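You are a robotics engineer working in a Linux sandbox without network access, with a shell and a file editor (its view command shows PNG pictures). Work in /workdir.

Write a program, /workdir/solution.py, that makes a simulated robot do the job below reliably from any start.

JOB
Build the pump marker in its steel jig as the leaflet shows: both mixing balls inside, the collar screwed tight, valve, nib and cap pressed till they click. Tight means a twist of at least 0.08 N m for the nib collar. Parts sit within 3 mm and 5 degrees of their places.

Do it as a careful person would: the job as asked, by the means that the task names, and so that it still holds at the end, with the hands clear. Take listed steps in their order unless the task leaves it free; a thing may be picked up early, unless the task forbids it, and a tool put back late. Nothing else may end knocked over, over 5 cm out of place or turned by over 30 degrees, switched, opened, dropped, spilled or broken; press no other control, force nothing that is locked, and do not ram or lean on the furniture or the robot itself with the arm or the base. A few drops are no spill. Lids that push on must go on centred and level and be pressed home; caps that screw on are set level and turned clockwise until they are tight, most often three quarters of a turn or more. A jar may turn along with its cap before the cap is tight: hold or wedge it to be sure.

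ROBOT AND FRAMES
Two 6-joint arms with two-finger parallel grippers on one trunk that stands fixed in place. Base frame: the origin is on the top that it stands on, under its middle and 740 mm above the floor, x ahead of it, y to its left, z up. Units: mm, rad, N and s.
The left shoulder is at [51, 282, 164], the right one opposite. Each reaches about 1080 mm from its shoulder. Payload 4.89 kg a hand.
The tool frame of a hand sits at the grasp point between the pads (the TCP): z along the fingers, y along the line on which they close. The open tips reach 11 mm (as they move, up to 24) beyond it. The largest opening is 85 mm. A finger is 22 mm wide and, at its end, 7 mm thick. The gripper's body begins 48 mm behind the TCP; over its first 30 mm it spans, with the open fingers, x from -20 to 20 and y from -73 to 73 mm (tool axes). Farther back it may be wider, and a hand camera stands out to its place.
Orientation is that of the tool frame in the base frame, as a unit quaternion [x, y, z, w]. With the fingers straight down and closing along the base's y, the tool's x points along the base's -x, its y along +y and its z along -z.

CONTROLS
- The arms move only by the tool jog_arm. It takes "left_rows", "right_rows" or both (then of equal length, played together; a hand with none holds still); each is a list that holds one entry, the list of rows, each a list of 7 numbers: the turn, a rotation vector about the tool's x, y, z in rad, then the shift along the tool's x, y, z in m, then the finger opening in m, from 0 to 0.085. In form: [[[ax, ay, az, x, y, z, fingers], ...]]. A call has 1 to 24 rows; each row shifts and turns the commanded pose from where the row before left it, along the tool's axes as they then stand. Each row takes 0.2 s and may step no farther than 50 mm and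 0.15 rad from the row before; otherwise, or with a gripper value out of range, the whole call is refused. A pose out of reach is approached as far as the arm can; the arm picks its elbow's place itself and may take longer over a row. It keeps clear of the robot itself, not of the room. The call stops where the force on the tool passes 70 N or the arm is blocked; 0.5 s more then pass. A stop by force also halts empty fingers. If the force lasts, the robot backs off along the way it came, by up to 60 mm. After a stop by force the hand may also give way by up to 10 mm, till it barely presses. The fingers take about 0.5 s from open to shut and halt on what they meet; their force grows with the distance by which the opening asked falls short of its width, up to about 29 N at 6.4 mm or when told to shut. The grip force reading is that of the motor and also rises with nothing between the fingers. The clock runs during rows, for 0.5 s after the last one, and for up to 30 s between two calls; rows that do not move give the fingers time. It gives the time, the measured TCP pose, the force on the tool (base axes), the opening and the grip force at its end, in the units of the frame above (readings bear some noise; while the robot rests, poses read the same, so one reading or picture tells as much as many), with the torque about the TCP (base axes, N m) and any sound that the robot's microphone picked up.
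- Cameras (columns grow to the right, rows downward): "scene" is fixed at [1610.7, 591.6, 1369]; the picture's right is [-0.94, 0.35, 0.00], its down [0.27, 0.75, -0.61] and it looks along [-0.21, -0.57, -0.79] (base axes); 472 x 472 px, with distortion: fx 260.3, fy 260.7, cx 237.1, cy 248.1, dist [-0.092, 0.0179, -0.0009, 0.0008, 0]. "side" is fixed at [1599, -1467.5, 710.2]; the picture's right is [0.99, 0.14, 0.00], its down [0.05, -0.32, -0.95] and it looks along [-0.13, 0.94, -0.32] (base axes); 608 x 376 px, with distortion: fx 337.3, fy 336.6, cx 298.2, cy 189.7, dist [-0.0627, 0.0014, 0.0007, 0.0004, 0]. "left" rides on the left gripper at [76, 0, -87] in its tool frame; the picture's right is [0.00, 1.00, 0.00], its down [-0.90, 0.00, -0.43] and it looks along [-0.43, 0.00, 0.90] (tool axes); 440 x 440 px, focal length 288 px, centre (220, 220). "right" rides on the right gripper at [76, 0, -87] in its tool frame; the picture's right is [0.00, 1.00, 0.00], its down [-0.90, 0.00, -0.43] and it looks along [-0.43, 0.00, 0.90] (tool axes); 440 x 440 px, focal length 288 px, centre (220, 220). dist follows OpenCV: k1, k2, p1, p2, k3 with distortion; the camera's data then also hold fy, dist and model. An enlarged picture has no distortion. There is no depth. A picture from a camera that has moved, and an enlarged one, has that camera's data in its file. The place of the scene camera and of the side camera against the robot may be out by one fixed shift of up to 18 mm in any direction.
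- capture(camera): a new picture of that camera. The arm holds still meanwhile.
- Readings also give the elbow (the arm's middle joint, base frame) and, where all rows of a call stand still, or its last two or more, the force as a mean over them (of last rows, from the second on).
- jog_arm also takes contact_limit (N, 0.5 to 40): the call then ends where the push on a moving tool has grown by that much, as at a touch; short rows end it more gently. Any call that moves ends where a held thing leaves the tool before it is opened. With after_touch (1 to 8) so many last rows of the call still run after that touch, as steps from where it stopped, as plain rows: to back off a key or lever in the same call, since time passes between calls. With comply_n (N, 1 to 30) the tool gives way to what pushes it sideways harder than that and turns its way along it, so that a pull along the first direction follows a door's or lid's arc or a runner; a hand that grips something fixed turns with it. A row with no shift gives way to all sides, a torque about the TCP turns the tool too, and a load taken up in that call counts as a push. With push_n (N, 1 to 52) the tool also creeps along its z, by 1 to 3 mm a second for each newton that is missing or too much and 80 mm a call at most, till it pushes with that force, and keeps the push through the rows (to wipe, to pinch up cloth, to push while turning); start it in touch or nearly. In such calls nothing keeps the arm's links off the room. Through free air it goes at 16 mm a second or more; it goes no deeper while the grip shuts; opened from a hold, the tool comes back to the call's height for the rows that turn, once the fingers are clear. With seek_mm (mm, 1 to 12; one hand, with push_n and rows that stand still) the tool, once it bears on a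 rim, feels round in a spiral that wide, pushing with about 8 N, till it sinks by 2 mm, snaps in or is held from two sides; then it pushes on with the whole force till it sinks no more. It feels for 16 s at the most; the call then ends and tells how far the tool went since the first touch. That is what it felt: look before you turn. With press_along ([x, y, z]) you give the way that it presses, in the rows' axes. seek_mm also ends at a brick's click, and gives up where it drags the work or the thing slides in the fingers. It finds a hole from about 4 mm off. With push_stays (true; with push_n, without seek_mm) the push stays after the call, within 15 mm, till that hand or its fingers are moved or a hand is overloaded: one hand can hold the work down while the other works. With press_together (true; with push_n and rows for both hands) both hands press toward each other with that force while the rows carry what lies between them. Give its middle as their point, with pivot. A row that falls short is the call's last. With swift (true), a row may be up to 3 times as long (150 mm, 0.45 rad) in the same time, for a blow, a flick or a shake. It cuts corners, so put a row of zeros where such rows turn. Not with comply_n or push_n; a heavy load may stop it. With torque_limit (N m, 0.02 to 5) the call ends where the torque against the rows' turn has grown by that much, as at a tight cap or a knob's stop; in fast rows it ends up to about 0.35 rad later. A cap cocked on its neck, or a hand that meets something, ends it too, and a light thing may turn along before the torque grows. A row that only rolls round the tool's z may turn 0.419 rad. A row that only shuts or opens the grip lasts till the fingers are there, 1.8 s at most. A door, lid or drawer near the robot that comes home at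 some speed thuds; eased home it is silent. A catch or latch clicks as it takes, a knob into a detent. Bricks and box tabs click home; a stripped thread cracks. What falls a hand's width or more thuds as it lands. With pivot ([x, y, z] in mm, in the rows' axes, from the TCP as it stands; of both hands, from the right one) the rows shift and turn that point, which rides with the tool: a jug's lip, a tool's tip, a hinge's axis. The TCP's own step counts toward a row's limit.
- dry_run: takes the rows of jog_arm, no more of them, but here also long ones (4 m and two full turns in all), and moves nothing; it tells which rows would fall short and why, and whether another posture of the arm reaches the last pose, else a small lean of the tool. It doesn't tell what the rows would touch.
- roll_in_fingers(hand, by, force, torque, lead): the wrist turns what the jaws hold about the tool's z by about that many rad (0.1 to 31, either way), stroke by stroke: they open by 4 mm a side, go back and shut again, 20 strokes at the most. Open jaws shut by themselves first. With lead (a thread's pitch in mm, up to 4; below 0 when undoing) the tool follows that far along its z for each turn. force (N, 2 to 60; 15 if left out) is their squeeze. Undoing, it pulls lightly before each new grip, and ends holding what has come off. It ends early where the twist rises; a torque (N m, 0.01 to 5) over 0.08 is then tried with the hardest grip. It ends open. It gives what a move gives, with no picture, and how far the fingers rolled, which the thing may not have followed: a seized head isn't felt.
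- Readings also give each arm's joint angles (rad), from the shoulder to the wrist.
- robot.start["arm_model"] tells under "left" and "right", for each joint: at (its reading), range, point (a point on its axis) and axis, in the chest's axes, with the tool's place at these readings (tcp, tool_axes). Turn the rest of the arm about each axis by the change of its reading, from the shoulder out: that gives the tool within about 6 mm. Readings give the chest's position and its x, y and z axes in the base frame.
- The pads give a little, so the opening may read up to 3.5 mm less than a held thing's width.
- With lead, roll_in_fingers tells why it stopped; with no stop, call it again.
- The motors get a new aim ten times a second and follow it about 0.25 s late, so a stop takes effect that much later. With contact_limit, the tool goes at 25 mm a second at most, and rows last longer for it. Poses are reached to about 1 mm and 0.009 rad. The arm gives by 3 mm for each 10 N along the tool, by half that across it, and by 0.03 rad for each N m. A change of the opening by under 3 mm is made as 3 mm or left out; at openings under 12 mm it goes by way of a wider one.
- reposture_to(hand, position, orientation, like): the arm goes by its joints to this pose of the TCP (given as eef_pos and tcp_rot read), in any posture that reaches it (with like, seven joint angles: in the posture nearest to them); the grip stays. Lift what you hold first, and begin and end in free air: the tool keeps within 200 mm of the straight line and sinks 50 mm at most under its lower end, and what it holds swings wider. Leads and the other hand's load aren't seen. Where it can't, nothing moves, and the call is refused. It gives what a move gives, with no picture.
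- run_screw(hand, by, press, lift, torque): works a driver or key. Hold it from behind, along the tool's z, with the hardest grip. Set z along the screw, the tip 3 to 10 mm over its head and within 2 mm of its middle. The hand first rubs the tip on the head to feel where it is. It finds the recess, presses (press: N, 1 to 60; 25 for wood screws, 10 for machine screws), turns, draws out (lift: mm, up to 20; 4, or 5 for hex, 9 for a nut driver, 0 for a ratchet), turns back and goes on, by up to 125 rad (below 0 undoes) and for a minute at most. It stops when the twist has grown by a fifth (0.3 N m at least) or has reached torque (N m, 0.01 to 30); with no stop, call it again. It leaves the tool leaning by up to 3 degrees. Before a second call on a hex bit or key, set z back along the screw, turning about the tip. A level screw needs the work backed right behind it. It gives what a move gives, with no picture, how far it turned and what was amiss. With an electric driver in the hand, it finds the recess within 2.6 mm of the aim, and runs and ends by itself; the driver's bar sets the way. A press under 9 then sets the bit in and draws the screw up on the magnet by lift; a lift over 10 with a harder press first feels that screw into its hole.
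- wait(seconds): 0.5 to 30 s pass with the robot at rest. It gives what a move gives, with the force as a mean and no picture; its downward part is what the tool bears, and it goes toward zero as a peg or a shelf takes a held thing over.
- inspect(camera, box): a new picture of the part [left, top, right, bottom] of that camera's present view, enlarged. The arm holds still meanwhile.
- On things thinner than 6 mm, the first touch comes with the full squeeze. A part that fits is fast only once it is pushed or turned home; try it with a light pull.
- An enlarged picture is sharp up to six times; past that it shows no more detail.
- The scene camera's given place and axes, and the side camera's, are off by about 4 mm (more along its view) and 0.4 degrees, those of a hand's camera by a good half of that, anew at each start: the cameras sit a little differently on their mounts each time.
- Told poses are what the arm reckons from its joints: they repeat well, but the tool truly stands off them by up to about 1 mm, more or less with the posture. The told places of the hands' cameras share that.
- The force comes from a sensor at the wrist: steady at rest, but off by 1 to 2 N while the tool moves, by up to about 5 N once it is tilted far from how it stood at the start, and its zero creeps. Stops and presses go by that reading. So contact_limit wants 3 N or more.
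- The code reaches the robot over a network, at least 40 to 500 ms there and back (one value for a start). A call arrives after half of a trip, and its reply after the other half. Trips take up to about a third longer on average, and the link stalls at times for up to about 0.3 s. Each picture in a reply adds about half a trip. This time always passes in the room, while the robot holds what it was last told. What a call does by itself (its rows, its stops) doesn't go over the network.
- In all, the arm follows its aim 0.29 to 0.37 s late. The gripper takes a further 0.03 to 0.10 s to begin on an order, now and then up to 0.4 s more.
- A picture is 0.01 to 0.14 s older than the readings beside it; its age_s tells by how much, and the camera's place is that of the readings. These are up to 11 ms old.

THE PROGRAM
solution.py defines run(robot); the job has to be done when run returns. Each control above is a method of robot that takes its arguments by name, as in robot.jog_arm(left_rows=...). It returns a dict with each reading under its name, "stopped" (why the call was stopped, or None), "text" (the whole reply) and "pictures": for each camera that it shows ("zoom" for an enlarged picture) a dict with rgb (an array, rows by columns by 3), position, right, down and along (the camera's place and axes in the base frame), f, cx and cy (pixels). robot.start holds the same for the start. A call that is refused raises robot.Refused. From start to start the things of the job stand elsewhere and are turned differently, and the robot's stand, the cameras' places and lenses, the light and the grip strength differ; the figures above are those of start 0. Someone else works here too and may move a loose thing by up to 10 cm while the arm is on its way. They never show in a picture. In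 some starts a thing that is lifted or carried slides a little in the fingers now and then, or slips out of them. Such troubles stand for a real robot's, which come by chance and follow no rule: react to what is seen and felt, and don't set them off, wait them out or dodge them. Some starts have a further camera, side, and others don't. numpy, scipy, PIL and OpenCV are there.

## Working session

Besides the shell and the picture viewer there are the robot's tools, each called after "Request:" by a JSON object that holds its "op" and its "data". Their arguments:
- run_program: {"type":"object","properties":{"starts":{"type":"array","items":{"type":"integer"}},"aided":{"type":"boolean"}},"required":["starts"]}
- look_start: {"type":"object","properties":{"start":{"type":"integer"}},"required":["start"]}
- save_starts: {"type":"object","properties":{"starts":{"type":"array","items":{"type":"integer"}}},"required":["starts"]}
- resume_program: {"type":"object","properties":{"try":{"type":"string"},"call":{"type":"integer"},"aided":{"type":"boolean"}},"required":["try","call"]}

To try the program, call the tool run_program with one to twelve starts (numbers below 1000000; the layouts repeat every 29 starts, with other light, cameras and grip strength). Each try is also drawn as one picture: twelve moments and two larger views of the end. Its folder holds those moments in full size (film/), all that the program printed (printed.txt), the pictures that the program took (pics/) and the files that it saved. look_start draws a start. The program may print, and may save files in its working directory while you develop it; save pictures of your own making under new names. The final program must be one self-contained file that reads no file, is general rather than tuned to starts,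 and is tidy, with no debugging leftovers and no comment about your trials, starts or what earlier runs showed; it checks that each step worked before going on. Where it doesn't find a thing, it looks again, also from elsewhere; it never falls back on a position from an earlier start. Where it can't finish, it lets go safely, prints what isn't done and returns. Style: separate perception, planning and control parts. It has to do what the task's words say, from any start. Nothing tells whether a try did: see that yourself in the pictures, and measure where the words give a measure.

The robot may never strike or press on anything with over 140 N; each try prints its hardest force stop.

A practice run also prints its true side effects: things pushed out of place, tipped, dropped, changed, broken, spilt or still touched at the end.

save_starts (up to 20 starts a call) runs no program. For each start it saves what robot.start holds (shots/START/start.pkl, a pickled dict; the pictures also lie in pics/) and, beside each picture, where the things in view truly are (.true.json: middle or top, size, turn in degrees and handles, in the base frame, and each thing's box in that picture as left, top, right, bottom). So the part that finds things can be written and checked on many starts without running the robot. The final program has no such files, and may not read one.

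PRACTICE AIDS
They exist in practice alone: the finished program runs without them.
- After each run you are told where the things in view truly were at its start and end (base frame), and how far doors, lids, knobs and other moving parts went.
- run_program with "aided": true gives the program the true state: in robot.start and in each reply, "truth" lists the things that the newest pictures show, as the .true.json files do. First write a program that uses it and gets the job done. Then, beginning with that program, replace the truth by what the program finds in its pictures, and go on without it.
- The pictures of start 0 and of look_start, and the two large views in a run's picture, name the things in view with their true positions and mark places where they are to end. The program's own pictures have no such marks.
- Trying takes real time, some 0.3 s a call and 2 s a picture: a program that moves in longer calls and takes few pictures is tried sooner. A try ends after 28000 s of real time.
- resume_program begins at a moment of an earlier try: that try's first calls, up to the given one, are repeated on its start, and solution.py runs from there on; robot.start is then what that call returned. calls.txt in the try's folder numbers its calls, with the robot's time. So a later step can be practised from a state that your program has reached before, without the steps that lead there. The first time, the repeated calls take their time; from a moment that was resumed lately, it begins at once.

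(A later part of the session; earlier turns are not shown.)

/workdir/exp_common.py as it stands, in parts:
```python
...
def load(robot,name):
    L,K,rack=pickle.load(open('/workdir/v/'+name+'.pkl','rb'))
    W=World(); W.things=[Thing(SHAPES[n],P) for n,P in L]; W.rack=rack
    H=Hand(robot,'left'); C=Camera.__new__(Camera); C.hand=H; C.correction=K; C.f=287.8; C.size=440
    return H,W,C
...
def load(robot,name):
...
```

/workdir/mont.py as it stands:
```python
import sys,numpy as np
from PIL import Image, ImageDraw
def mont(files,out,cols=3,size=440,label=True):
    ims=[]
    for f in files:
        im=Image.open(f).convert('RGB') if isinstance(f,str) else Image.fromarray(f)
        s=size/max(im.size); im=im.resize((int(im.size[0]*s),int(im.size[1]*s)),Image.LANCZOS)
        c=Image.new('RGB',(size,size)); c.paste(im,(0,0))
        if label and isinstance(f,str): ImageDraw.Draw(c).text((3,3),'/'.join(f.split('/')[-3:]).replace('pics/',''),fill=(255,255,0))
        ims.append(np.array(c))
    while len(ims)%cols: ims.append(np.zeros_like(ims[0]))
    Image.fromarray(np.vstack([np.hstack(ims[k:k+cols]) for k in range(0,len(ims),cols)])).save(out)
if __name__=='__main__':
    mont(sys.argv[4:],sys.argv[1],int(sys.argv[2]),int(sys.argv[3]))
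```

```bash
cd /workdir; cat src/20_fit.py src/24_survey.py src/26_calibrate.py src/28_measure.py
```

```text
# ======================================================================================================
# Perception
# ======================================================================================================

def hand_hides(pose, opening, eye, points):
    """Which of the points a hand hides from an eye. Its body is rounder than the boxes that hold it."""
    eye = carry(inverse(pose), eye)
    outwards = np.array([[-1.0], [1.0]])
    boxes = np.vstack([finger_boxes(opening) + 0.4 * outwards, np.array(BODY_BOXES + [WRIST_BOX]) - 3.0 * outwards])
    boxes = boxes[box_distance(eye, boxes[:, 0], boxes[:, 1]) > 11]
    rays = carry(inverse(pose), points) - eye + 1e-9
    hidden = np.zeros(len(points), bool)
    for low, high in boxes:
        first, second = (low - eye) / rays, (high - eye) / rays
        enter, leave = np.minimum(first, second).max(axis=1), np.maximum(first, second).min(axis=1)
        hidden |= (enter < leave) & (enter < 1) & (leave > 0)
    return hidden


def limbs_hide(centres, radii, eye, points):
    """Which of the points an arm, given as balls, hides from an eye."""
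    rays, offsets = unit(points - eye), centres - eye
    along = offsets @ rays.T
    beside = (offsets ** 2).sum(axis=1, keepdims=True) - along ** 2
    return ((beside < (radii[:, None] + 10) ** 2) & (along > 0) & (along < np.linalg.norm(points - eye, axis=1))).any(axis=0)


class View:
    """One picture with the pose of its camera (x right, y down, z along the view).

    `hands` are the pose and the opening of each hand that may be in the picture, `limbs` the other arm, if that may.
    """

    def __init__(self, picture, correction=np.eye(4), hands=(), limbs=None):
        self.hands, self.limbs = hands, limbs
        self.rgb = np.ascontiguousarray(picture["rgb"][..., :3])
        axes = np.column_stack([picture["right"], picture["down"], picture["along"]])
        self.told = frame(Rotation.from_matrix(axes).as_matrix(), picture["position"])
        self.pose = self.told @ correction
        self.f = float(picture["f"])
        self.centre = np.array([picture["cx"], picture["cy"]], float) - 0.5
        self.size = np.array(self.rgb.shape[1::-1])
        self._tensors = {}

    @property
    def eye(self):
        return self.pose[:3, 3]

    def pixels(self, local):
        return self.centre + self.f * local[..., :2] / np.maximum(local[..., 2:], 1e-3)

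    def project(self, points):
        return self.pixels(carry(inverse(self.pose), points))

    def inside(self, pixels, margin=0):
        return np.all((pixels >= margin) & (pixels <= self.size - 1 - margin), axis=-1)

    def shows(self, point):
        return bool(self.inside(self.project(point), 8) and not self.behind_hands(point[None])[0])

    def reduced(self, factor):
        """The same view with pixels about `factor` times as large."""
        small = copy.copy(self)
        small.size = np.round(self.size / factor).astype(int)
        small.rgb = cv2.resize(self.rgb.astype(np.float32), tuple(map(int, small.size)), interpolation=cv2.INTER_AREA)
        small.f = self.f * small.size[0] / self.size[0]
        small.centre = (self.centre + 0.5) * small.size / self.size - 0.5
        return small

    def on_level(self, pixels, z):
        """Where the rays of these pixels meet the level plane at height z."""
        pixels = np.asarray(pixels, float)
        rays = np.concatenate([(pixels - self.centre) / self.f, np.ones_like(pixels[..., :1])], axis=-1)
        rays = rays @ self.pose[:3, :3].T
        return self.eye + rays * (z - self.eye[2]) / np.minimum(rays[..., 2:], -1e-3)

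    def behind_hands(self, points):
        """Which points (base frame) a hand hides."""
        hidden = limbs_hide(*self.limbs, self.eye, points) if self.limbs else np.zeros(len(points), bool)
        for pose, opening in self.hands:
            hidden |= hand_hides(pose, opening, self.eye, points)
        return hidden

    def tensor(self, blur):
        """Colour gradient tensor (xx, xy, yy) per pixel, in units of the picture's own grain."""
        if blur not in self._tensors:
            smooth = cv2.GaussianBlur(np.log(self.rgb.astype(np.float32) + 25), (0, 0), blur)
            gx, gy = cv2.Sobel(smooth, cv2.CV_32F, 1, 0) / 8, cv2.Sobel(smooth, cv2.CV_32F, 0, 1) / 8
            tensor = np.dstack([(gx * gx).sum(axis=2), (gx * gy).sum(axis=2), (gy * gy).sum(axis=2)])
            grain = float(np.median(tensor[..., 0] + tensor[..., 2]))
            self._tensors[blur] = tensor / (6 * grain + (0.02 / blur) ** 2)
        return self._tensors[blur]

    def edges_across(self, pixels, normals, reach, blur):
        """Edges along each normal: their offsets in pixels and their strengths (0 to 1, 0 where there is none)."""
        step = max(1.0, 0.8 * blur)
        offsets = np.arange(-math.ceil(reach / step) - 1, math.ceil(reach / step) + 2) * step
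        grid = (pixels[:, None] + normals[:, None] * offsets[None, :, None]).astype(np.float32)
        tensor = cv2.remap(self.tensor(blur), grid[..., 0], grid[..., 1], cv2.INTER_LINEAR)
        nx, ny = normals[:, :1], normals[:, 1:]
        across = np.maximum(tensor[..., 0] * nx * nx + 2 * tensor[..., 1] * nx * ny + tensor[..., 2] * ny * ny, 0)
        along = np.maximum(tensor[..., 0] + tensor[..., 2] - across, 0)
        slope = np.sqrt(across)
        before, here, after = slope[:, :-2], slope[:, 1:-1], slope[:, 2:]
        peak = (here > before) & (here >= after)
        fraction = np.where(peak, 0.5 * (after - before) / np.maximum(2 * here - before - after, 1e-9), 0)
        square = across[:, 1:-1]
        return offsets[1:-1] + fraction * step, peak * square / (square + 1 + 8 * along[:, 1:-1])


@dataclass
class Sight:
    """A shape as one view shows it, behind the hands and the other things that may cover it."""
    view: View
    shape: Shape
    others: tuple = ()
    seen: float = 0.0       # the length of the edges that were in sight when last asked

    STEPS = np.cumsum(np.minimum(0.8 * 1.15 ** np.arange(45), 4.0))

    def hidden(self, points):
        """Which points (base frame) the camera can't see."""
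        covered = self.view.behind_hands(points)
        rays = unit(self.view.eye - points)
        for thing in self.others:
            offsets = thing.position - points
            near = np.linalg.norm(np.cross(offsets, rays), axis=1) < thing.shape.reach
            if near.any():
                marched = points[near, None] + rays[near, None] * self.STEPS[:, None]
                covered[near] |= thing.distance(marched).min(axis=1) < -0.3
        return covered

    def outline(self, local_pose, gap):
        """The shape's edge points in sight, with their pixels and normals in the picture."""
        eye = inverse(local_pose)[:3, 3]
        points, tangents = self.shape.edges(eye, gap)
        local = carry(local_pose, points)
        pixels = self.view.pixels(local)
        run = self.view.pixels(carry(local_pose, points + 0.01 * tangents)) - pixels
        keep = self.view.inside(pixels, 3) & (np.linalg.norm(run, axis=1) > 0.003 * self.view.f / local[:, 2])
        keep &= ~self.hidden(carry(self.view.pose, local))
        self.seen = gap * keep.sum()
        return points[keep], pixels[keep], unit(run[keep][:, ::-1] * [1, -1])


def fit_edges(sights, place, spread, widths, start=None, samples=60, worth=math.inf):
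    """Fits numbers x so that the shapes' edges lie on the pictures' edges.

    place(x) gives each sight's shape in its camera's frame, `spread` is how far each number is expected to
    lie from zero, and `widths` are the search widths in mm, coarse to fine. The points of one sight err together,
    so they count as `worth` points at most. Returns x and, for each sight, the share of its edge points that
    found an edge.
    """
    spread = np.asarray(spread, float)
    x = np.zeros(len(spread)) if start is None else np.array(start, float)
    deltas = np.diag(np.minimum(spread, 1.0) * 1e-3)
    shares = [0.0] * len(sights)
    for width in widths:
        poses, moved = place(x), [place(x + delta) for delta in deltas]
        blocks = []
        for i, sight in enumerate(sights):
            scale = sight.view.f / max(poses[i][2, 3], 30.0)
            points, pixels, normals = sight.outline(poses[i], 2 * math.pi * sight.shape.reach / samples)
            if len(points) < 4:
                shares[i] = 0.0
                continue
            sigma = max(width * scale, 0.8)
            blur = 1.0 if sigma < 6 else 2.0
            offsets, strengths = sight.view.edges_across(pixels, normals, 3 * sigma, blur)
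            slopes = np.column_stack([((sight.view.pixels(carry(other[i], points)) - pixels) * normals).sum(axis=1)
                                      for other in moved]) / np.diag(deltas)
            blocks.append((i, offsets / sigma, strengths, slopes / sigma))
        step = np.zeros(len(x))
        for _ in range(5):
            matrix, pull = np.diag(1 / spread ** 2), -(x + step) / spread ** 2
            for i, offsets, strengths, slopes in blocks:
                misses = offsets - (slopes @ step)[:, None]
                votes = strengths * np.exp(-0.5 * misses ** 2)
                total = votes.sum(axis=1)
                weight = min(1.0, worth / len(total)) / (total + 0.15)
                matrix = matrix + slopes.T @ (slopes * (total * weight)[:, None])
                pull = pull + slopes.T @ ((votes * misses).sum(axis=1) * weight)
                shares[i] = float(votes.max(axis=1).mean())
            step += np.linalg.solve(matrix, pull)
        x = x + step
    return x, shares


class Survey:
    """What a set of pictures from above shows. Each thing that is accepted is taken out of the pictures."""

    LIKELY = {JIG: 0.2, BARREL: 0.2, CAP: 0.2, VALVE: 0.2, COLLAR: 0.2, NIB: 0.33, BALL: 0.16}
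    POSSIBLE = 0.12

    def __init__(self, views, tone):
        plan = Plan([Paints(view, tone) for view in views])
        widest = min(view.f for view in views)
        self.pictures = [paints for paints in plan.pictures if paints.sharp.f > 1.2 * widest] or plan.pictures
        self.things, self.candidates = [], {}
        self.board, *rings = plan.board()
        self.accept([self.board, plan.leaflet()] + rings)

    def accept(self, things):
        self.things += things
        for thing, paints in itertools.product(things, self.pictures):
            paints.explain(thing)

    def likeliest(self, shape, count):
        """Up to so many things of this shape; less likely ones are kept among the candidates."""
        solids = [thing for thing in self.things if isinstance(thing.shape, Shape)]
        found = search_balls(self.pictures, self.board) if shape is BALL else search(shape, self.pictures, self.board, solids)
        self.candidates[shape] = [thing for thing in found if thing.score > self.POSSIBLE][:count + 2]
        for thing in self.candidates[shape]:
            thing.pose = grounded(thing, self.board)
        return [thing for thing in found if thing.score > self.LIKELY[shape]][:count]

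    def find_parts(self, shapes):
        """Accepts the loose parts, the plainest to see first."""
        for shape in self.LIKELY:
            if shape in shapes:
                self.accept(self.likeliest(shape, shapes.count(shape)))


def level_pose(jig):
    """A roughly fitted jig's pose, set flat on the bench."""
    return shift(*jig.position[:2], JIG.length / 2) @ spin(bearing(jig.pose[:, 0]))


def stack_sights(view, stack, others=()):
    return [Sight(view, thing.shape, [other for other in [*stack, *others] if other is not thing]) for thing in stack]


def calibrate(views, jig):
    """How the camera really sits on the hand, from views of the jig; also the jig as it then fits."""
    def moved(x):
        return jig.pose @ shift(x[6], x[7]) @ spin(x[8])

    x, shares = fit_edges([Sight(view, JIG) for view in views],
                          lambda x: [inverse(nudged(view.told, x)) @ moved(x) for view in views],
                          [3, 3, 3, 0.01, 0.01, 0.01, 5, 5, 0.05], [4, 3, 2, 1.5, 1, 0.7, 0.5, 0.3, 0.2, 0.2], samples=150)
    return nudged(np.eye(4), x), Thing(JIG, moved(x), float(np.median(shares)))


def fit_stack(views, stack):
    """The jig as it stands in these views with the parts on it."""
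    jig = stack[0]

    def change(x):
        return jig.pose @ shift(x[0], x[1]) @ spin(x[2]) @ inverse(jig.pose)

    x, shares = fit_edges([sight for view in views for sight in stack_sights(view, stack)],
                          lambda x: [inverse(view.pose) @ change(x) @ thing.pose for view in views for thing in stack],
                          [4, 4, 0.08], [4, 3, 2, 1.5, 1, 0.6, 0.4, 0.3], samples=100, worth=15)
    return Thing(JIG, change(x) @ jig.pose, float(np.mean(shares[::len(stack)])))


def register(view, stack):
    """The shift of a camera (own axes) that puts the stack in its known place; also the jig as it is then turned."""
    jig, fits = stack[0], []

    def change(x):
        return jig.pose @ spin(x[3]) @ inverse(jig.pose)

    for widths in ([1.5, 1, 0.6, 0.4, 0.3], [5, 4, 3, 2, 1.5, 1, 0.6, 0.4, 0.3]):
        x, shares = fit_edges(stack_sights(view, stack),
                              lambda x: [inverse(view.pose @ shift(*x[:3])) @ change(x) @ thing.pose for thing in stack],
                              [widths[0]] * 3 + [0.05], widths, samples=120, worth=15)
        fits.append((shift(*x[:3]), Thing(JIG, change(x) @ jig.pose, shares[0])))
    return max(fits, key=lambda fit: fit[1].score)


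def fit_level_shift(thing, view, others):
    """The thing as one view shows it, if it has only shifted a little on its ground."""
    x, shares = fit_edges([Sight(view, thing.shape, others)], lambda x: [inverse(view.pose) @ shift(*x) @ thing.pose],
                          [1.5, 1.5], [2, 1.5, 1, 0.6, 0.4, 0.25, 0.2], samples=100, worth=15)
    return Thing(thing.shape, shift(*x) @ thing.pose, shares[0])


def centred(held):
    """A held part's pose (tool frame) as the flat pads leave it: its axis midway between them."""
    axis = held[:3, 2]
    return frame(aligning(axis, unit(axis * [1, 0, 1])) @ held[:3, :3], held[:3, 3] * [1, 0, 1])


def evidence(sights, shares):
    """The length of the edges that were borne out, beyond what chance would give."""
    return sum(sight.seen * (share - 0.25) for sight, share in zip(sights, shares))


def likeliest_poses(shape, starts, spread, pivot, others, views):
    """The two best poses that coarse fits find from many starts; each may move about `pivot` by `spread`."""
    sights = [Sight(view, shape, others) for view in views]
    free = np.flatnonzero(spread)
    fits = []
    for start in starts:
        def moved(x):
            return nudged(pivot, np.eye(6)[free].T @ x) @ inverse(pivot) @ start

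        x, shares = fit_edges(sights, lambda x: [inverse(view.pose) @ moved(x) for view in views],
                              np.take(spread, free), [3, 2, 1.2, 0.7], samples=40)
        fits.append((evidence(sights, shares), moved(x)))
    fits.sort(key=lambda fit: -fit[0])
    LOG('      others', [(round(e), (inverse(pivot) @ p)[:3, 3].round().tolist(), round(math.degrees(angle_between(p[:3, 2], UP)))) for e, p in fits[:4]])  #DEV
    return [fits[0][1]] + [pose for _, pose in fits if apart(pose, fits[0][1])[0] > 2.5][:1]


def slid_poses(part, pivot, others, views):
    """The likeliest poses to which a held part may have slid and swung between the pads, which are at `pivot`."""
    held = inverse(pivot) @ part.pose
    swings = (0,) if part.shape is BALL else (0, -0.13, 0.13, -0.28, 0.28, -0.45, 0.45)
    starts = [frame(turn([0, swing, 0])) @ held @ shift(z=slide) for swing in swings for slide in np.arange(-30, 31, 6.0)]
    starts = [pivot @ start for start in starts if abs(start[:3, 3] @ start[:3, 2]) < part.shape.length / 2 + 10]
    return likeliest_poses(part.shape, starts, [4, 0, 4, 0, 0.08, 0], pivot, others, views)


def perched_poses(part, pivot, others, views):
    """The likeliest poses of a part that may sit higher or lower on the stack than expected, or lean."""
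    starts = [raised(part.pose, height) for height in (-7, -3.5, 4, 8, 12, 18, 25)]
    starts += [raised(part.pose, 5) @ frame(turn(0.2 * heading(angle))) for angle in np.arange(6) * math.pi / 3]
    return likeliest_poses(part.shape, starts, [3, 3, 3, 0.08, 0.08, 0], pivot, others, views)


@dataclass
class Measurement:
    """A part over the stack. The near camera has the stack `offset` from its known place."""
    part: Thing
    evidence: float
    offset: np.ndarray
    stack_evidence: float


def fit_on_stack(part, pivot, play, stack, near, far):
    """Fits a part and the stack under it to a picture from the working hand and one from the side.

    The part may have shifted along and turned about the axes of `pivot` by about `play` (six numbers). The far
    camera is registered to the stack.
    """
    fitted = replace(part)
    sights = [Sight(view, part.shape, stack) for view in (near, far)]
    sights += [sight for pair in zip(*(stack_sights(view, stack, [fitted]) for view in (near, far))) for sight in pair]

    def place(x):
        eyes = inverse(near.pose), inverse(shift(*(x[6:9] + x[9:12])) @ far.pose)
        fitted.pose = nudged(pivot, x) @ inverse(pivot) @ part.pose
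        return [eye @ pose for pose in [fitted.pose] + [shift(*x[6:9]) @ thing.pose for thing in stack] for eye in eyes]

    x, shares = fit_edges(sights, place, [*play, 1.2, 1.2, 0.6, 0.5, 0.5, 0.5], [2, 1.5, 1, 0.6, 0.4, 0.25, 0.2],
                          samples=100, worth=15)
    place(x)
    fitted.score = float(np.average(shares[:2], weights=[sight.seen + 1e-3 for sight in sights[:2]]))
    LOG('     fit', part.shape.name, x[:3], np.degrees(x[3:6]), 'off', x[6:9], x[9:], np.array(shares), round(evidence(sights[:2], shares)), round(evidence(sights[2:], shares[2:])))  #DEV
    return Measurement(fitted, evidence(sights[:2], shares), x[6:9], evidence(sights[2:], shares[2:]))


def count_balls(view, barrel):
    """How many balls glint in the dark at the bottom of the barrel, seen from straight above."""
    bottom = barrel.foot + 13 * UP
    scale = view.f / carry(inverse(view.pose), bottom)[2]
    light = np.log(cv2.GaussianBlur(view.rgb.astype(np.float32).mean(axis=2), (0, 0), 0.8 * scale) + 8)
    pixels = np.stack(np.meshgrid(*map(np.arange, view.size)), axis=-1)
    off_axis = np.linalg.norm(view.on_level(pixels, bottom[2]) - bottom, axis=-1)
    light -= np.percentile(light[off_axis < 9], 15)
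    peaks = (light == ndimage.maximum_filter(light, int(7 * scale))) & (off_axis < 8)
    LOG("   glints", light[peaks], off_axis[peaks])  #DEV
    return ndimage.label(peaks & (light > 0.35))[1]
```

```bash
cd /workdir; cat lg.sh sm.sh dev.py; cat devlib.py | head -80; cut -c1-260 runs/038_start28/log.txt | head -90
```

```text
grep -v "^      k\|    press\|    twist\|      D " $1/log.txt | sed 's/stopped in row \([0-9]*\) (left hand): the force on the tool changed by as much as was asked; the commanded pose now lies on the row.s line, as far along as the tool got/touch/' | cut -c1-${2:-200}
# summary of runs: bash sm.sh 036
for d in $(ls -d runs/$1_start* | sort -t t -k3 -n); do echo "== $d $(tail -1 $d/log.txt) :: $(bash lg.sh $d 130 | grep "TROUBLE\|pressed [0-9]\|  lay \|! stopped\|down again" | sed "s/\[('.*//; s/ stopped in row [0-9]* (left hand)://; s/; the commanded.*//; s/ *pressed \([0-9.]*\) [0-9.]* \(heard: \)*/P\1 /; s/  lay .*/lay/; s/ *down again \([0-9.]*\).*/again \1/" | tr '\n' '|' | cut -c1-${2:-700})"; done
import glob,pickle,json,sys,time,os
for _f in sorted(glob.glob('/workdir/src/*.py')): exec(compile(open(_f).read(),_f,'exec'))
from mont import mont
np.set_printoptions(suppress=True,precision=3,linewidth=200)
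exec(open('/workdir/devlib.py').read())

import pickle,time
SHAPES={'jig':JIG,'barrel':BARREL,'ball':BALL,'valve':VALVE,'collar':COLLAR,'nib':NIB,'cap':CAP,'board':BOARD,'leaflet':LEAFLET}
def shape_of(t): return SHAPES.get(t['name'].split()[-1])
def draw(view,shape,pose,hidden=(),im=None,col=(255,255,0)):
    im=view.rgb.copy() if im is None else im
    _,px,_=Sight(view,shape,hidden).outline(inverse(view.pose)@pose,max(0.8,3*(inverse(view.pose)@pose)[2,3]/view.f))
    for u in px: cv2.circle(im,(int(u[0]*16),int(u[1]*16)),10,col,-1,cv2.LINE_AA,4)
    return im
def LOG(*a):
    with open('log.txt','a') as f: print(*[np.round(x,2).tolist() if isinstance(x,(np.ndarray,float,np.floating)) else x for x in a],file=f)
def load_data(start):
    import glob
    L,data,T=pickle.load(open(sorted(glob.glob('/workdir/runs/*_start%d/data.pkl'%start))[-1],'rb')); out=[]
    for tag,png,told,f,c,hands in data:
        v=View(dict(rgb=cv2.imdecode(png,1),right=told[:3,0],down=told[:3,1],along=told[:3,2],position=told[:3,3],f=f,cx=c[0]+.5,cy=c[1]+.5),hands=hands)
        out.append((tag,v))
    return L,out
def load_k(path):
    V,T=pickle.load(open(path,'rb')); out=[]
    for png,told,pose,f,c,hands in V:
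        hands,limbs=hands if isinstance(hands,tuple) else (hands,None)
        v=View(dict(rgb=cv2.imdecode(png,1),right=told[:3,0],down=told[:3,1],along=told[:3,2],position=told[:3,3],f=f,cx=c[0]+.5,cy=c[1]+.5),hands=hands,limbs=limbs); v.pose=pose; out.append(v)
    return out,[Thing(SHAPES[n],p) for n,p in T]
def LOG(*a): print(*[np.round(x,2).tolist() if isinstance(x,(np.ndarray,float,np.floating)) else x for x in a])
def load_w(path):
    T,data=pickle.load(open(path,'rb')); w=World(); S=dict(SHAPES,**{s.name:s for s in (BOARD,LEAFLET,OTHER_HAND,RING,JIG)})
    for n,p,sc,st in T:
        w.things.append(Thing(S[n],p,sc))
        if st: w.stack.append(w.things[-1])
    w.stack.sort(key=lambda t:t.position[2])
    return w,data
def DUMP(*a): pass
 survey 9 [('board', [443.0, 185.0, 0.0], 0.81), ('leaflet', [291.0, -5.0, 0.0], 0.89), ('jig', [387.0, -81.0, 15.0], 0.0), ('barrel', [326.0, 79.0, 34.0], 0.47), ('cap', [403.0, 251.0, 32.0], 0.62), ('valve', [458.0, 104.0, 19.0], 0.5), ('collar', [404.0, 202
 calib 6 [-0.57, -1.74, -2.83] [0.2, -0.27, -0.8] [383.88, -81.5, 15.0] 0.61
 survey 9 [('board', [440.0, 185.0, 0.0], 0.81), ('leaflet', [293.0, -4.0, 0.0], 0.9), ('jig', [384.0, -81.0, 15.0], 0.0), ('barrel', [323.0, 78.0, 34.0], 0.46), ('cap', [400.0, 250.0, 32.0], 0.61), ('valve', [455.0, 103.0, 19.0], 0.48), ('collar', [401.0, 202
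STEP barrel in the jig 48.5 100
 close barrel 3 [322.82, 77.72, 34.49] -> [322.57, 77.74, 33.66] [-0.9, -0.04, 0.42] 0.6 0.6
      k001
  take barrel [323.82, 75.82, 41.73] [-0.17, 0.24, -0.95] [-0.98, 0.02, 0.18] 28.3 46.3
   track [0.21, -0.27, 0.0] 0.62 0.6
      k002
   track [-0.07, -0.04, 0.0] 0.61 0.6
      k003
   track [-0.1, 0.17, 0.0] 0.58 0.6
      k004
  watch [1.65, 1.18, 0.02] 0.08 0.6
     fit barrel [-0.49, -0.15, 0.77] [-0.18, 0.21, -0.26] off [0.01, -0.35, -0.02] [0.01, -0.36, -0.27] [0.57, 0.0, 0.25, 0.85] 178 36
      others [(222, [-1.0, 0.0, -8.0], 0), (221, [-1.0, -0.0, -8.0], 0), (221, [-1.0, -0.0, -7.0], 0), (219, [-1.0, -0.0, -7.0], 0)]
     fit barrel [-1.3, -0.03, 1.4] [-0.16, -1.2, -0.44] off [0.08, -0.28, -0.02] [0.01, -0.36, -0.27] [0.29, 0.0, 0.18, 0.85] 23 30
      k005
   line [-0.35, 0.91] 69.51 [-0.2, -0.24] [([384.0, -81.0, 120.0], 0, 'est', [383.4, -81.1, 119.0])]
     fit barrel [-0.07, 0.07, 0.68] [0.05, -0.04, -0.14] off [0.03, 0.13, 0.04] [0.0, 0.0, 0.0] [0.57, 0.0, 0.64, 0.0] 175 13
      others [(243, [-0.0, 0.0, -7.0], 0), (237, [-1.0, 0.0, -7.0], 0), (236, [-0.0, -0.0, -7.0], 0), (231, [-0.0, -0.0, -7.0], 0)]
     fit barrel [-0.79, 0.1, 0.52] [-0.02, 1.11, -0.22] off [0.03, 0.13, 0.04] [0.0, 0.0, 0.0] [0.31, 0.0, 0.58, 0.0] 32 12
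      k006
   line [0.27, 0.72] 35.95 [-0.2, -0.19] [([384.0, -82.0, 86.0], 0, 'est', [384.0, -81.2, 85.4])]
    ! stopped in row 20 (left hand): the force on the tool changed by as much as was asked; the commanded pose now lies on the row's line, as far along as the tool got [] [380.9, -89.0, 57.8] [-1.1, 0.4, 3.4] 26.7
   down True [-0.34, 0.17, 5.92] [-1.1, 0.4, 3.4] [([384.0, -82.0, 56.0], 0, 'est', [383.5, -81.6, 55.4])]
TROUBLE there is no free way for the arm [('jig', [384.0, -82.0, 15.0], 0), ('barrel', [384.0, -82.0, 56.0], 0), ('ball', [506.0, 285.0, 14.0], 1), ('valve', [455.0, 103.0, 19.0], 0), ('collar', [401.0, 201.0, 23.0], 100), ('nib', [455.0, 142.0, 16.0], 90), ('
  watch [0.0, 0.0, 0.0] 0.0 0.0
 survey 9 [('board', [440.0, 185.0, 0.0], 0.8), ('leaflet', [297.0, -4.0, 0.0], 0.93), ('jig', [384.0, -82.0, 15.0], 0.0), ('cap', [400.0, 250.0, 32.0], 0.57), ('valve', [455.0, 103.0, 19.0], 0.49), ('collar', [401.0, 202.0, 23.0], 0.52), ('nib', [454.0, 142.0
  watch [0.07, 0.3, 0.67] 0.11 0.44
     fit barrel [0.41, 0.1, -0.12] [0.21, -0.15, 0.03] off [0.15, -0.02, -0.28] [0.02, 0.11, 0.1] [0.5, 0.58, 0.66, 0.57] 373 665
      others [(615, [0.0, 0.0, 0.0], 0), (611, [0.0, 0.0, 0.0], 0), (602, [0.0, 0.0, 0.0], 0), (601, [0.0, 0.0, 0.0], 0)]
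     fit barrel [0.05, -0.4, -0.38] [-0.17, -0.23, -0.04] off [0.16, -0.01, -0.28] [0.02, 0.15, 0.05] [0.19, 0.29, 0.65, 0.57] -8 647
      k007
  top barrel [0.22, 0.5, 5.88] [-0.04, -0.25] 0.54 [([384.0, -82.0, 56.0], 0, 'est', [384.2, -81.2, 55.4])]
STEP first ball in the barrel 178.3 227
 close ball 3 [505.59, 283.83, 14.0] -> [506.12, 285.02, 13.84] [-0.0, 0.0, 1.0] 0.63 0.63
      k008
  take ball [506.12, 285.02, 34.93] [0.0, -0.0, -1.0] [-1.0, -0.0, -0.0] 12.0 30.0
   track [-0.23, 0.04, 0.0] 0.62 0.63
      k009
   track [0.31, 0.11, 0.0] 0.67 0.63
      k010
   track [-0.02, -0.17, 0.0] 0.64 0.63
      k011
  watch [0.14, -0.08, -0.15] 0.04 0.49
     fit ball [0.68, 0.47, 0.26] [-0.16, 0.08, -0.0] off [0.49, -0.21, -0.21] [0.0, 0.02, 0.12] [0.68, 0.37, 0.52, 0.48] 16 294
      others [(23, [1.0, -0.0, 5.0], 0), (23, [1.0, 0.0, 5.0], 0), (22, [1.0, -0.0, 5.0], 0), (-1, [-1.0, 0.0, -10.0], 0)]
     fit ball [-0.41, 0.2, -0.34] [0.13, 0.09, -0.01] off [0.4, -0.13, 0.0] [-0.05, 0.06, 0.1] [0.08, 0.14, 0.52, 0.48] -8 291
      k012
   line [-0.97, 1.18] 145.18 [-0.35, -0.0] [([383.0, -81.0, 151.0], 1, 'est', [383.5, -80.5, 151.2])]
     fit ball [-0.29, 0.54, -0.45] [-0.19, -0.04, 0.03] off [-0.17, 0.16, 0.1] [-0.08, -0.12, 0.04] [0.74, 0.55, 0.58, 0.58] 22 309
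      others [(23, [1.0, 0.0, 5.0], 0), (23, [1.0, 0.0, 5.0], 0), (2, [1.0, 0.0, 18.0], 0), (-2, [1.0, -0.0, -14.0], 0)]
     fit ball [0.95, -0.18, 1.24] [0.22, 0.39, -0.0] off [-0.2, 0.25, 0.29] [-0.1, -0.08, 0.01] [0.15, 0.17, 0.54, 0.56] -2 297
      k013
   line [0.41, 0.7] 111.44 [-0.37, -0.09] [([385.0, -81.0, 118.0], 1, 'est', [384.7, -80.9, 117.4])]
   down False [-0.41, 0.39, 102.78] [-0.1, 0.1, 0.1] [([384.0, -81.0, 109.0], 1, 'est', [383.9, -81.2, 108.8])]
    ! None ['heard: thud'] [384.1, -82.2, 129.9] [0.0, 0.0, 0.2] 30.4
      k014
   glints [1.8600000143051147] [0.71]
  ball heard: thud 1
STEP second ball in the barrel 232.7 277
 survey 9 [('board', [440.0, 185.0, 0.0], 0.8), ('leaflet', [297.0, -4.0, 0.0], 0.93), ('jig', [384.0, -82.0, 15.0], 0.0), ('barrel', [384.0, -82.0, 56.0], 0.54), ('cap', [400.0, 250.0, 32.0], 0.62), ('valve', [455.0, 103.0, 19.0], 0.53), ('collar', [401.0, 20
 survey 15 [('board', [440.0, 185.0, 0.0], 0.82), ('leaflet', [297.0, -4.0, 0.0], 0.93), ('jig', [384.0, -82.0, 15.0], 0.0), ('barrel', [384.0, -82.0, 56.0], 0.54), ('cap', [400.0, 249.0, 32.0], 0.59), ('valve', [455.0, 103.0, 19.0], 0.53), ('collar', [401.0, 
    lag 85.61 0.0 [0.3, -0.3, -0.3]
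 close ball 3 [190.87, 228.42, 6.0] -> [192.3, 232.37, 6.82] [0.0, -0.0, 1.0] 0.43 0.43
      k015
  take ball [199.2, 244.31, 24.0] [-0.43, -0.75, -0.5] [-0.25, -0.43, 0.87] 12.0 24.0
   track [-0.76, 0.0, 0.0] 0.59 0.43
      k016
    lag 40.43 0.01 [0.2, -0.3, 1.0]
   track [0.47, 0.29, 0.0] 0.6 0.43
      k017
    lag 65.01 0.01 [0.0, -0.5, 1.1]
   track [-0.08, 0.02, 0.0] 0.61 0.43
      k018
   width 0.0 12.0
    lag 158.2 0.01 [-0.3, -1.2, 0.2]
TROUBLE the fingers missed the ball [('jig', [384.0, -82.0, 15.0], 0), ('barrel', [384.0, -82.0, 56.0], 0), ('ball', [191.0, 232.0, 6.0], 177), ('valve', [455.0, 103.0, 19.0], 0), ('collar', [401.0, 201.0, 23.0], 100), ('nib', [455.0, 142.0, 16.0], 90), ('cap'
    lag 158.2 0.0 [-0.1, -1.0, 0.4]
    ! stopped in row 1 (left hand): the arm was blocked (arm near the robot's body); the commanded pose is now the measured one [] [227.0, 293.1, 61.4] [0.0, -0.9, 0.2] 85.1
TROUBLE the arm stopped: stopped in row 1 (left hand): the arm was blocked (arm near the robot's body); the commanded pose is now the measured one [('jig', [384.0, -82.0, 15.0], 0), ('barrel', [384.0, -82.0, 56.0], 0), ('ball', [191.0, 232.0, 6.0], 177), ('val
    ! stopped in row 1 (left hand): the arm was blocked (arm near the robot's body); the commanded pose is now the measured one [] [227.1, 293.2, 61.3] [0.0, -1.1, 0.0] 85.1
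    ! stopped in row 1 (left hand): the arm was blocked (arm near the robot's body); the commanded pose is now the measured one [] [227.1, 293.2, 61.3] [-0.1, -0.8, 0.2] 85.1
TROUBLE the arm stopped: stopped in row 1 (left hand): the arm was blocked (arm near the robot's body); the commanded pose is now the measured one [('jig', [384.0, -82.0, 15.0], 0), ('barrel', [384.0, -82.0, 56.0], 0), ('ball', [191.0, 232.0, 6.0], 177), ('val
    ! stopped in row 1 (left hand): the arm was blocked (arm near the robot's body); the commanded pose is now the measured one [] [227.1, 293.2, 61.3] [-0.2, -0.7, 0.3] 85.1
    ! stopped in row 1 (left hand): the arm was blocked (arm near the robot's body); the commanded pose is now the measured one [] [227.1, 293.2, 61.3] [-0.1, -0.8, 0.4] 85.1
TROUBLE the arm stopped: stopped in row 1 (left hand): the arm was blocked (arm near the robot's body); the commanded pose is now the measured one [('jig', [384.0, -82.0, 15.0], 0), ('barrel', [384.0, -82.0, 56.0], 0), ('ball', [191.0, 232.0, 6.0], 177), ('val
    ! stopped in row 1 (left hand): the arm was blocked (arm near the robot's body); the commanded pose is now the measured one [] [227.1, 293.2, 61.3] [0.0, -0.9, 0.3] 85.1
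    ! stopped in row 1 (left hand): the arm was blocked (arm near the robot's body); the commanded pose is now the measured one [] [227.1, 293.2, 61.3] [0.1, -0.5, 0.3] 85.1
```

Request:
{"op": "look_start", "data": {"start": 28}}

```text
time: 0.0
left_eef_pos: [484.0, 359.2, 304.7]
left_tcp_rot: [0.0, 1.0, -0.001, 0.0]
left_contact_force: [-0.4, 0.1, -0.1]
left_ft_torque: [-0.01, -0.06, 0.0]
left_grip_width: 85.1
left_grasp_force: 0.1
left_joint angles: [-0.176, -0.199, 0.0, 1.855, 1.656, 1.569, -0.176]
left_elbow: [-21.0, 397.8, 581.0]
right_eef_pos: [552.2, -98.8, 311.5]
right_tcp_rot: [0.0, 1.0, 0.0, 0.0]
right_contact_force: [-0.1, 0.1, 0.1]
right_ft_torque: [-0.01, -0.03, 0.0]
right_grip_width: 85.1
right_grasp_force: 0.0
right_joint angles: [0.347, 0.192, 0.0, 1.45, 1.642, 1.571, 0.347]
right_elbow: [134.0, -386.2, 580.9]
chest position: [0.2, -0.2, 164.0]
chest axes: [[1.0, 0.0, 0.0], [0.0, 1.0, 0.0], [0.0, 0.0, 1.0]]
pictures: runs/042_start28/pics/000_scene.png, runs/042_start28/pics/000_right.png, runs/042_start28/pics/000_left.png, runs/042_start28/pics/000_side.png
```

View /workdir/runs/042_start28/pics/000_scene.png

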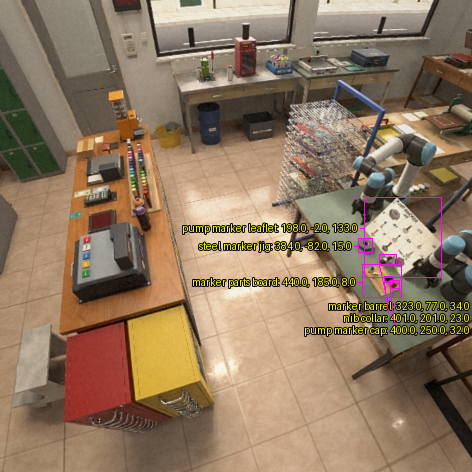

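```bash
cd /workdir; ls runs/042_start28 runs/042_start28/pics runs/038_start28 | head -80; ls shots; for s in $(ls shots); do python3 - <<E
import json,glob
for f in glob.glob('shots/$s/pics/*scene*.true.json')+glob.glob('shots/$s/*scene*.true.json'):
    T=json.load(open(f)); T=T if isinstance(T,list) else T.get('things',T)
    print($s,$s%29,[(t['name'].split()[-1],t.get('centre')) for t in T if 'ball' in t['name']])
E
done
```

```text
runs/038_start28:
calls.txt
film
film.png
k001.pkl
k001_close_barrel.jpg
k002.pkl
k002_track_barrel.jpg
k003.pkl
k003_track_barrel.jpg
k004.pkl
k004_track_barrel.jpg
k005.pkl
k005_measure_barrel.jpg
k006.pkl
k006_measure_barrel.jpg
k007.pkl
k007_measure_barrel.jpg
k008.pkl
k008_close_ball.jpg
k009.pkl
k009_track_ball.jpg
k010.pkl
k010_track_ball.jpg
k011.pkl
k011_track_ball.jpg
k012.pkl
k012_measure_ball.jpg
k013.pkl
k013_measure_ball.jpg
k014.pkl
k014_bore.jpg
k015.pkl
k015_close_ball.jpg
k016.pkl
k016_track_ball.jpg
k017.pkl
k017_track_ball.jpg
k018.pkl
k018_track_ball.jpg
log.txt
pics
printed.txt
solution.py

runs/042_start28:
pics

runs/042_start28/pics:
000_left.json
000_left.png
000_right.json
000_right.png
000_scene.json
000_scene.png
000_side.json
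000_side.png
0
1
10
11
12
13
14
15
16
17
18
19
2
20
21
22
23
24
25
26
27
28
29
3
30
31
32
33
34
35
36
37
38
39
4
40
41
42
43
44
45
46
47
48
49
5
50
51
52
53
54
55
56
57
58
59
6
60
61
62
63
64
65
66
67
68
7
8
9
0 0 [('ball', [407.0, 201.0, 14.0]), ('ball', [487.0, 60.0, 14.0])]
1 1 [('ball', [522.0, 192.0, 6.0]), ('ball', [528.0, 161.0, 6.0])]
10 10 [('ball', [454.0, 120.0, 14.0]), ('ball', [482.0, 193.0, 14.0])]
11 11 [('ball', [546.0, 195.0, 14.0]), ('ball', [420.0, 224.0, 14.0])]
12 12 [('ball', [515.0, 192.0, 14.0])]
13 13 [('ball', [468.0, 57.0, 14.0]), ('ball', [433.0, 160.0, 14.0])]
14 14 [('ball', [471.0, 121.0, 14.0])]
15 15 []
16 16 [('ball', [575.0, 155.0, 14.0]), ('ball', [536.0, 127.0, 14.0])]
17 17 [('ball', [453.0, 156.0, 14.0]), ('ball', [477.0, 128.0, 14.0])]
18 18 [('ball', [546.0, 167.0, 14.0]), ('ball', [622.0, 76.0, 6.0])]
19 19 [('ball', [577.0, 233.0, 6.0]), ('ball', [523.0, 125.0, 14.0])]
2 2 [('ball', [448.0, 136.0, 14.0]), ('ball', [432.0, 95.0, 14.0])]
20 20 [('ball', [378.0, 249.0, 6.0]), ('ball', [506.0, 193.0, 14.0])]
21 21 [('ball', [621.0, 178.0, 6.0])]
22 22 [('ball', [524.0, 211.0, 6.0]), ('ball', [371.0, 255.0, 14.0])]
23 23 [('ball', [515.0, 370.0, 6.0]), ('ball', [601.0, 175.0, 6.0])]
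24 24 [('ball', [351.0, 274.0, 6.0]), ('ball', [526.0, 318.0, 6.0])]
25 25 [('ball', [577.0, 247.0, 6.0]), ('ball', [617.0, 242.0, 6.0])]
26 26 [('ball', [489.0, 102.0, 14.0]), ('ball', [492.0, 272.0, 14.0])]
27 27 [('ball', [406.0, 96.0, 6.0]), ('ball', [606.0, 216.0, 6.0])]
28 28 [('ball', [506.0, 285.0, 14.0])]
29 0 [('ball', [407.0, 201.0, 14.0]), ('ball', [487.0, 60.0, 14.0])]
3 3 [('ball', [515.0, 323.0, 14.0]), ('ball', [357.0, 207.0, 6.0])]
30 1 [('ball', [522.0, 192.0, 6.0]), ('ball', [528.0, 161.0, 6.0])]
31 2 [('ball', [448.0, 136.0, 14.0]), ('ball', [432.0, 95.0, 14.0])]
32 3 [('ball', [515.0, 323.0, 14.0]), ('ball', [357.0, 207.0, 6.0])]
33 4 [('ball', [428.0, 180.0, 14.0]), ('ball', [565.0, 86.0, 14.0])]
34 5 [('ball', [473.0, 167.0, 14.0]), ('ball', [527.0, 152.0, 14.0])]
35 6 [('ball', [481.0, 235.0, 14.0]), ('ball', [526.0, 244.0, 14.0])]
36 7 [('ball', [403.0, 151.0, 6.0]), ('ball', [550.0, 206.0, 14.0])]
37 8 [('ball', [461.0, 103.0, 14.0]), ('ball', [437.0, 185.0, 14.0])]
38 9 [('ball', [522.0, 98.0, 14.0])]
39 10 [('ball', [454.0, 120.0, 14.0]), ('ball', [482.0, 193.0, 14.0])]
4 4 [('ball', [428.0, 180.0, 14.0]), ('ball', [565.0, 86.0, 14.0])]
40 11 [('ball', [546.0, 195.0, 14.0]), ('ball', [420.0, 224.0, 14.0])]
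41 12 [('ball', [515.0, 192.0, 14.0])]
42 13 [('ball', [468.0, 57.0, 14.0]), ('ball', [433.0, 160.0, 14.0])]
43 14 []
44 15 [('ball', [433.0, 176.0, 14.0]), ('ball', [341.0, 350.0, 6.0])]
45 16 [('ball', [575.0, 155.0, 14.0]), ('ball', [536.0, 127.0, 14.0])]
46 17 [('ball', [453.0, 156.0, 14.0]), ('ball', [477.0, 128.0, 14.0])]
47 18 [('ball', [546.0, 167.0, 14.0]), ('ball', [622.0, 76.0, 6.0])]
48 19 [('ball', [577.0, 233.0, 6.0]), ('ball', [523.0, 125.0, 14.0])]
49 20 [('ball', [378.0, 249.0, 6.0]), ('ball', [506.0, 193.0, 14.0])]
5 5 [('ball', [473.0, 167.0, 14.0]), ('ball', [527.0, 152.0, 14.0])]
50 21 [('ball', [621.0, 178.0, 6.0]), ('ball', [451.0, 226.0, 6.0])]
51 22 [('ball', [524.0, 211.0, 6.0])]
52 23 [('ball', [515.0, 370.0, 6.0]), ('ball', [601.0, 175.0, 6.0])]
53 24 [('ball', [351.0, 274.0, 6.0]), ('ball', [526.0, 318.0, 6.0])]
54 25 [('ball', [577.0, 247.0, 6.0]), ('ball', [617.0, 242.0, 6.0])]
55 26 [('ball', [492.0, 272.0, 14.0])]
56 27 [('ball', [406.0, 96.0, 6.0]), ('ball', [606.0, 216.0, 6.0])]
57 28 [('ball', [506.0, 285.0, 14.0])]
58 0 []
59 1 [('ball', [522.0, 192.0, 6.0]), ('ball', [528.0, 161.0, 6.0])]
6 6 [('ball', [481.0, 235.0, 14.0]), ('ball', [526.0, 244.0, 14.0])]
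60 2 [('ball', [432.0, 95.0, 14.0])]
61 3 [('ball', [515.0, 323.0, 14.0])]
62 4 [('ball', [428.0, 180.0, 14.0]), ('ball', [565.0, 86.0, 14.0])]
63 5 [('ball', [473.0, 167.0, 14.0]), ('ball', [527.0, 152.0, 14.0])]
64 6 [('ball', [481.0, 235.0, 14.0]), ('ball', [526.0, 244.0, 14.0])]
65 7 [('ball', [403.0, 151.0, 6.0]), ('ball', [550.0, 206.0, 14.0])]
66 8 [('ball', [461.0, 103.0, 14.0]), ('ball', [437.0, 185.0, 14.0])]
67 9 [('ball', [522.0, 98.0, 14.0])]
68 10 [('ball', [454.0, 120.0, 14.0]), ('ball', [482.0, 193.0, 14.0])]
7 7 [('ball', [403.0, 151.0, 6.0]), ('ball', [550.0, 206.0, 14.0])]
8 8 [('ball', [461.0, 103.0, 14.0])]
9 9 [('ball', [522.0, 98.0, 14.0])]
```

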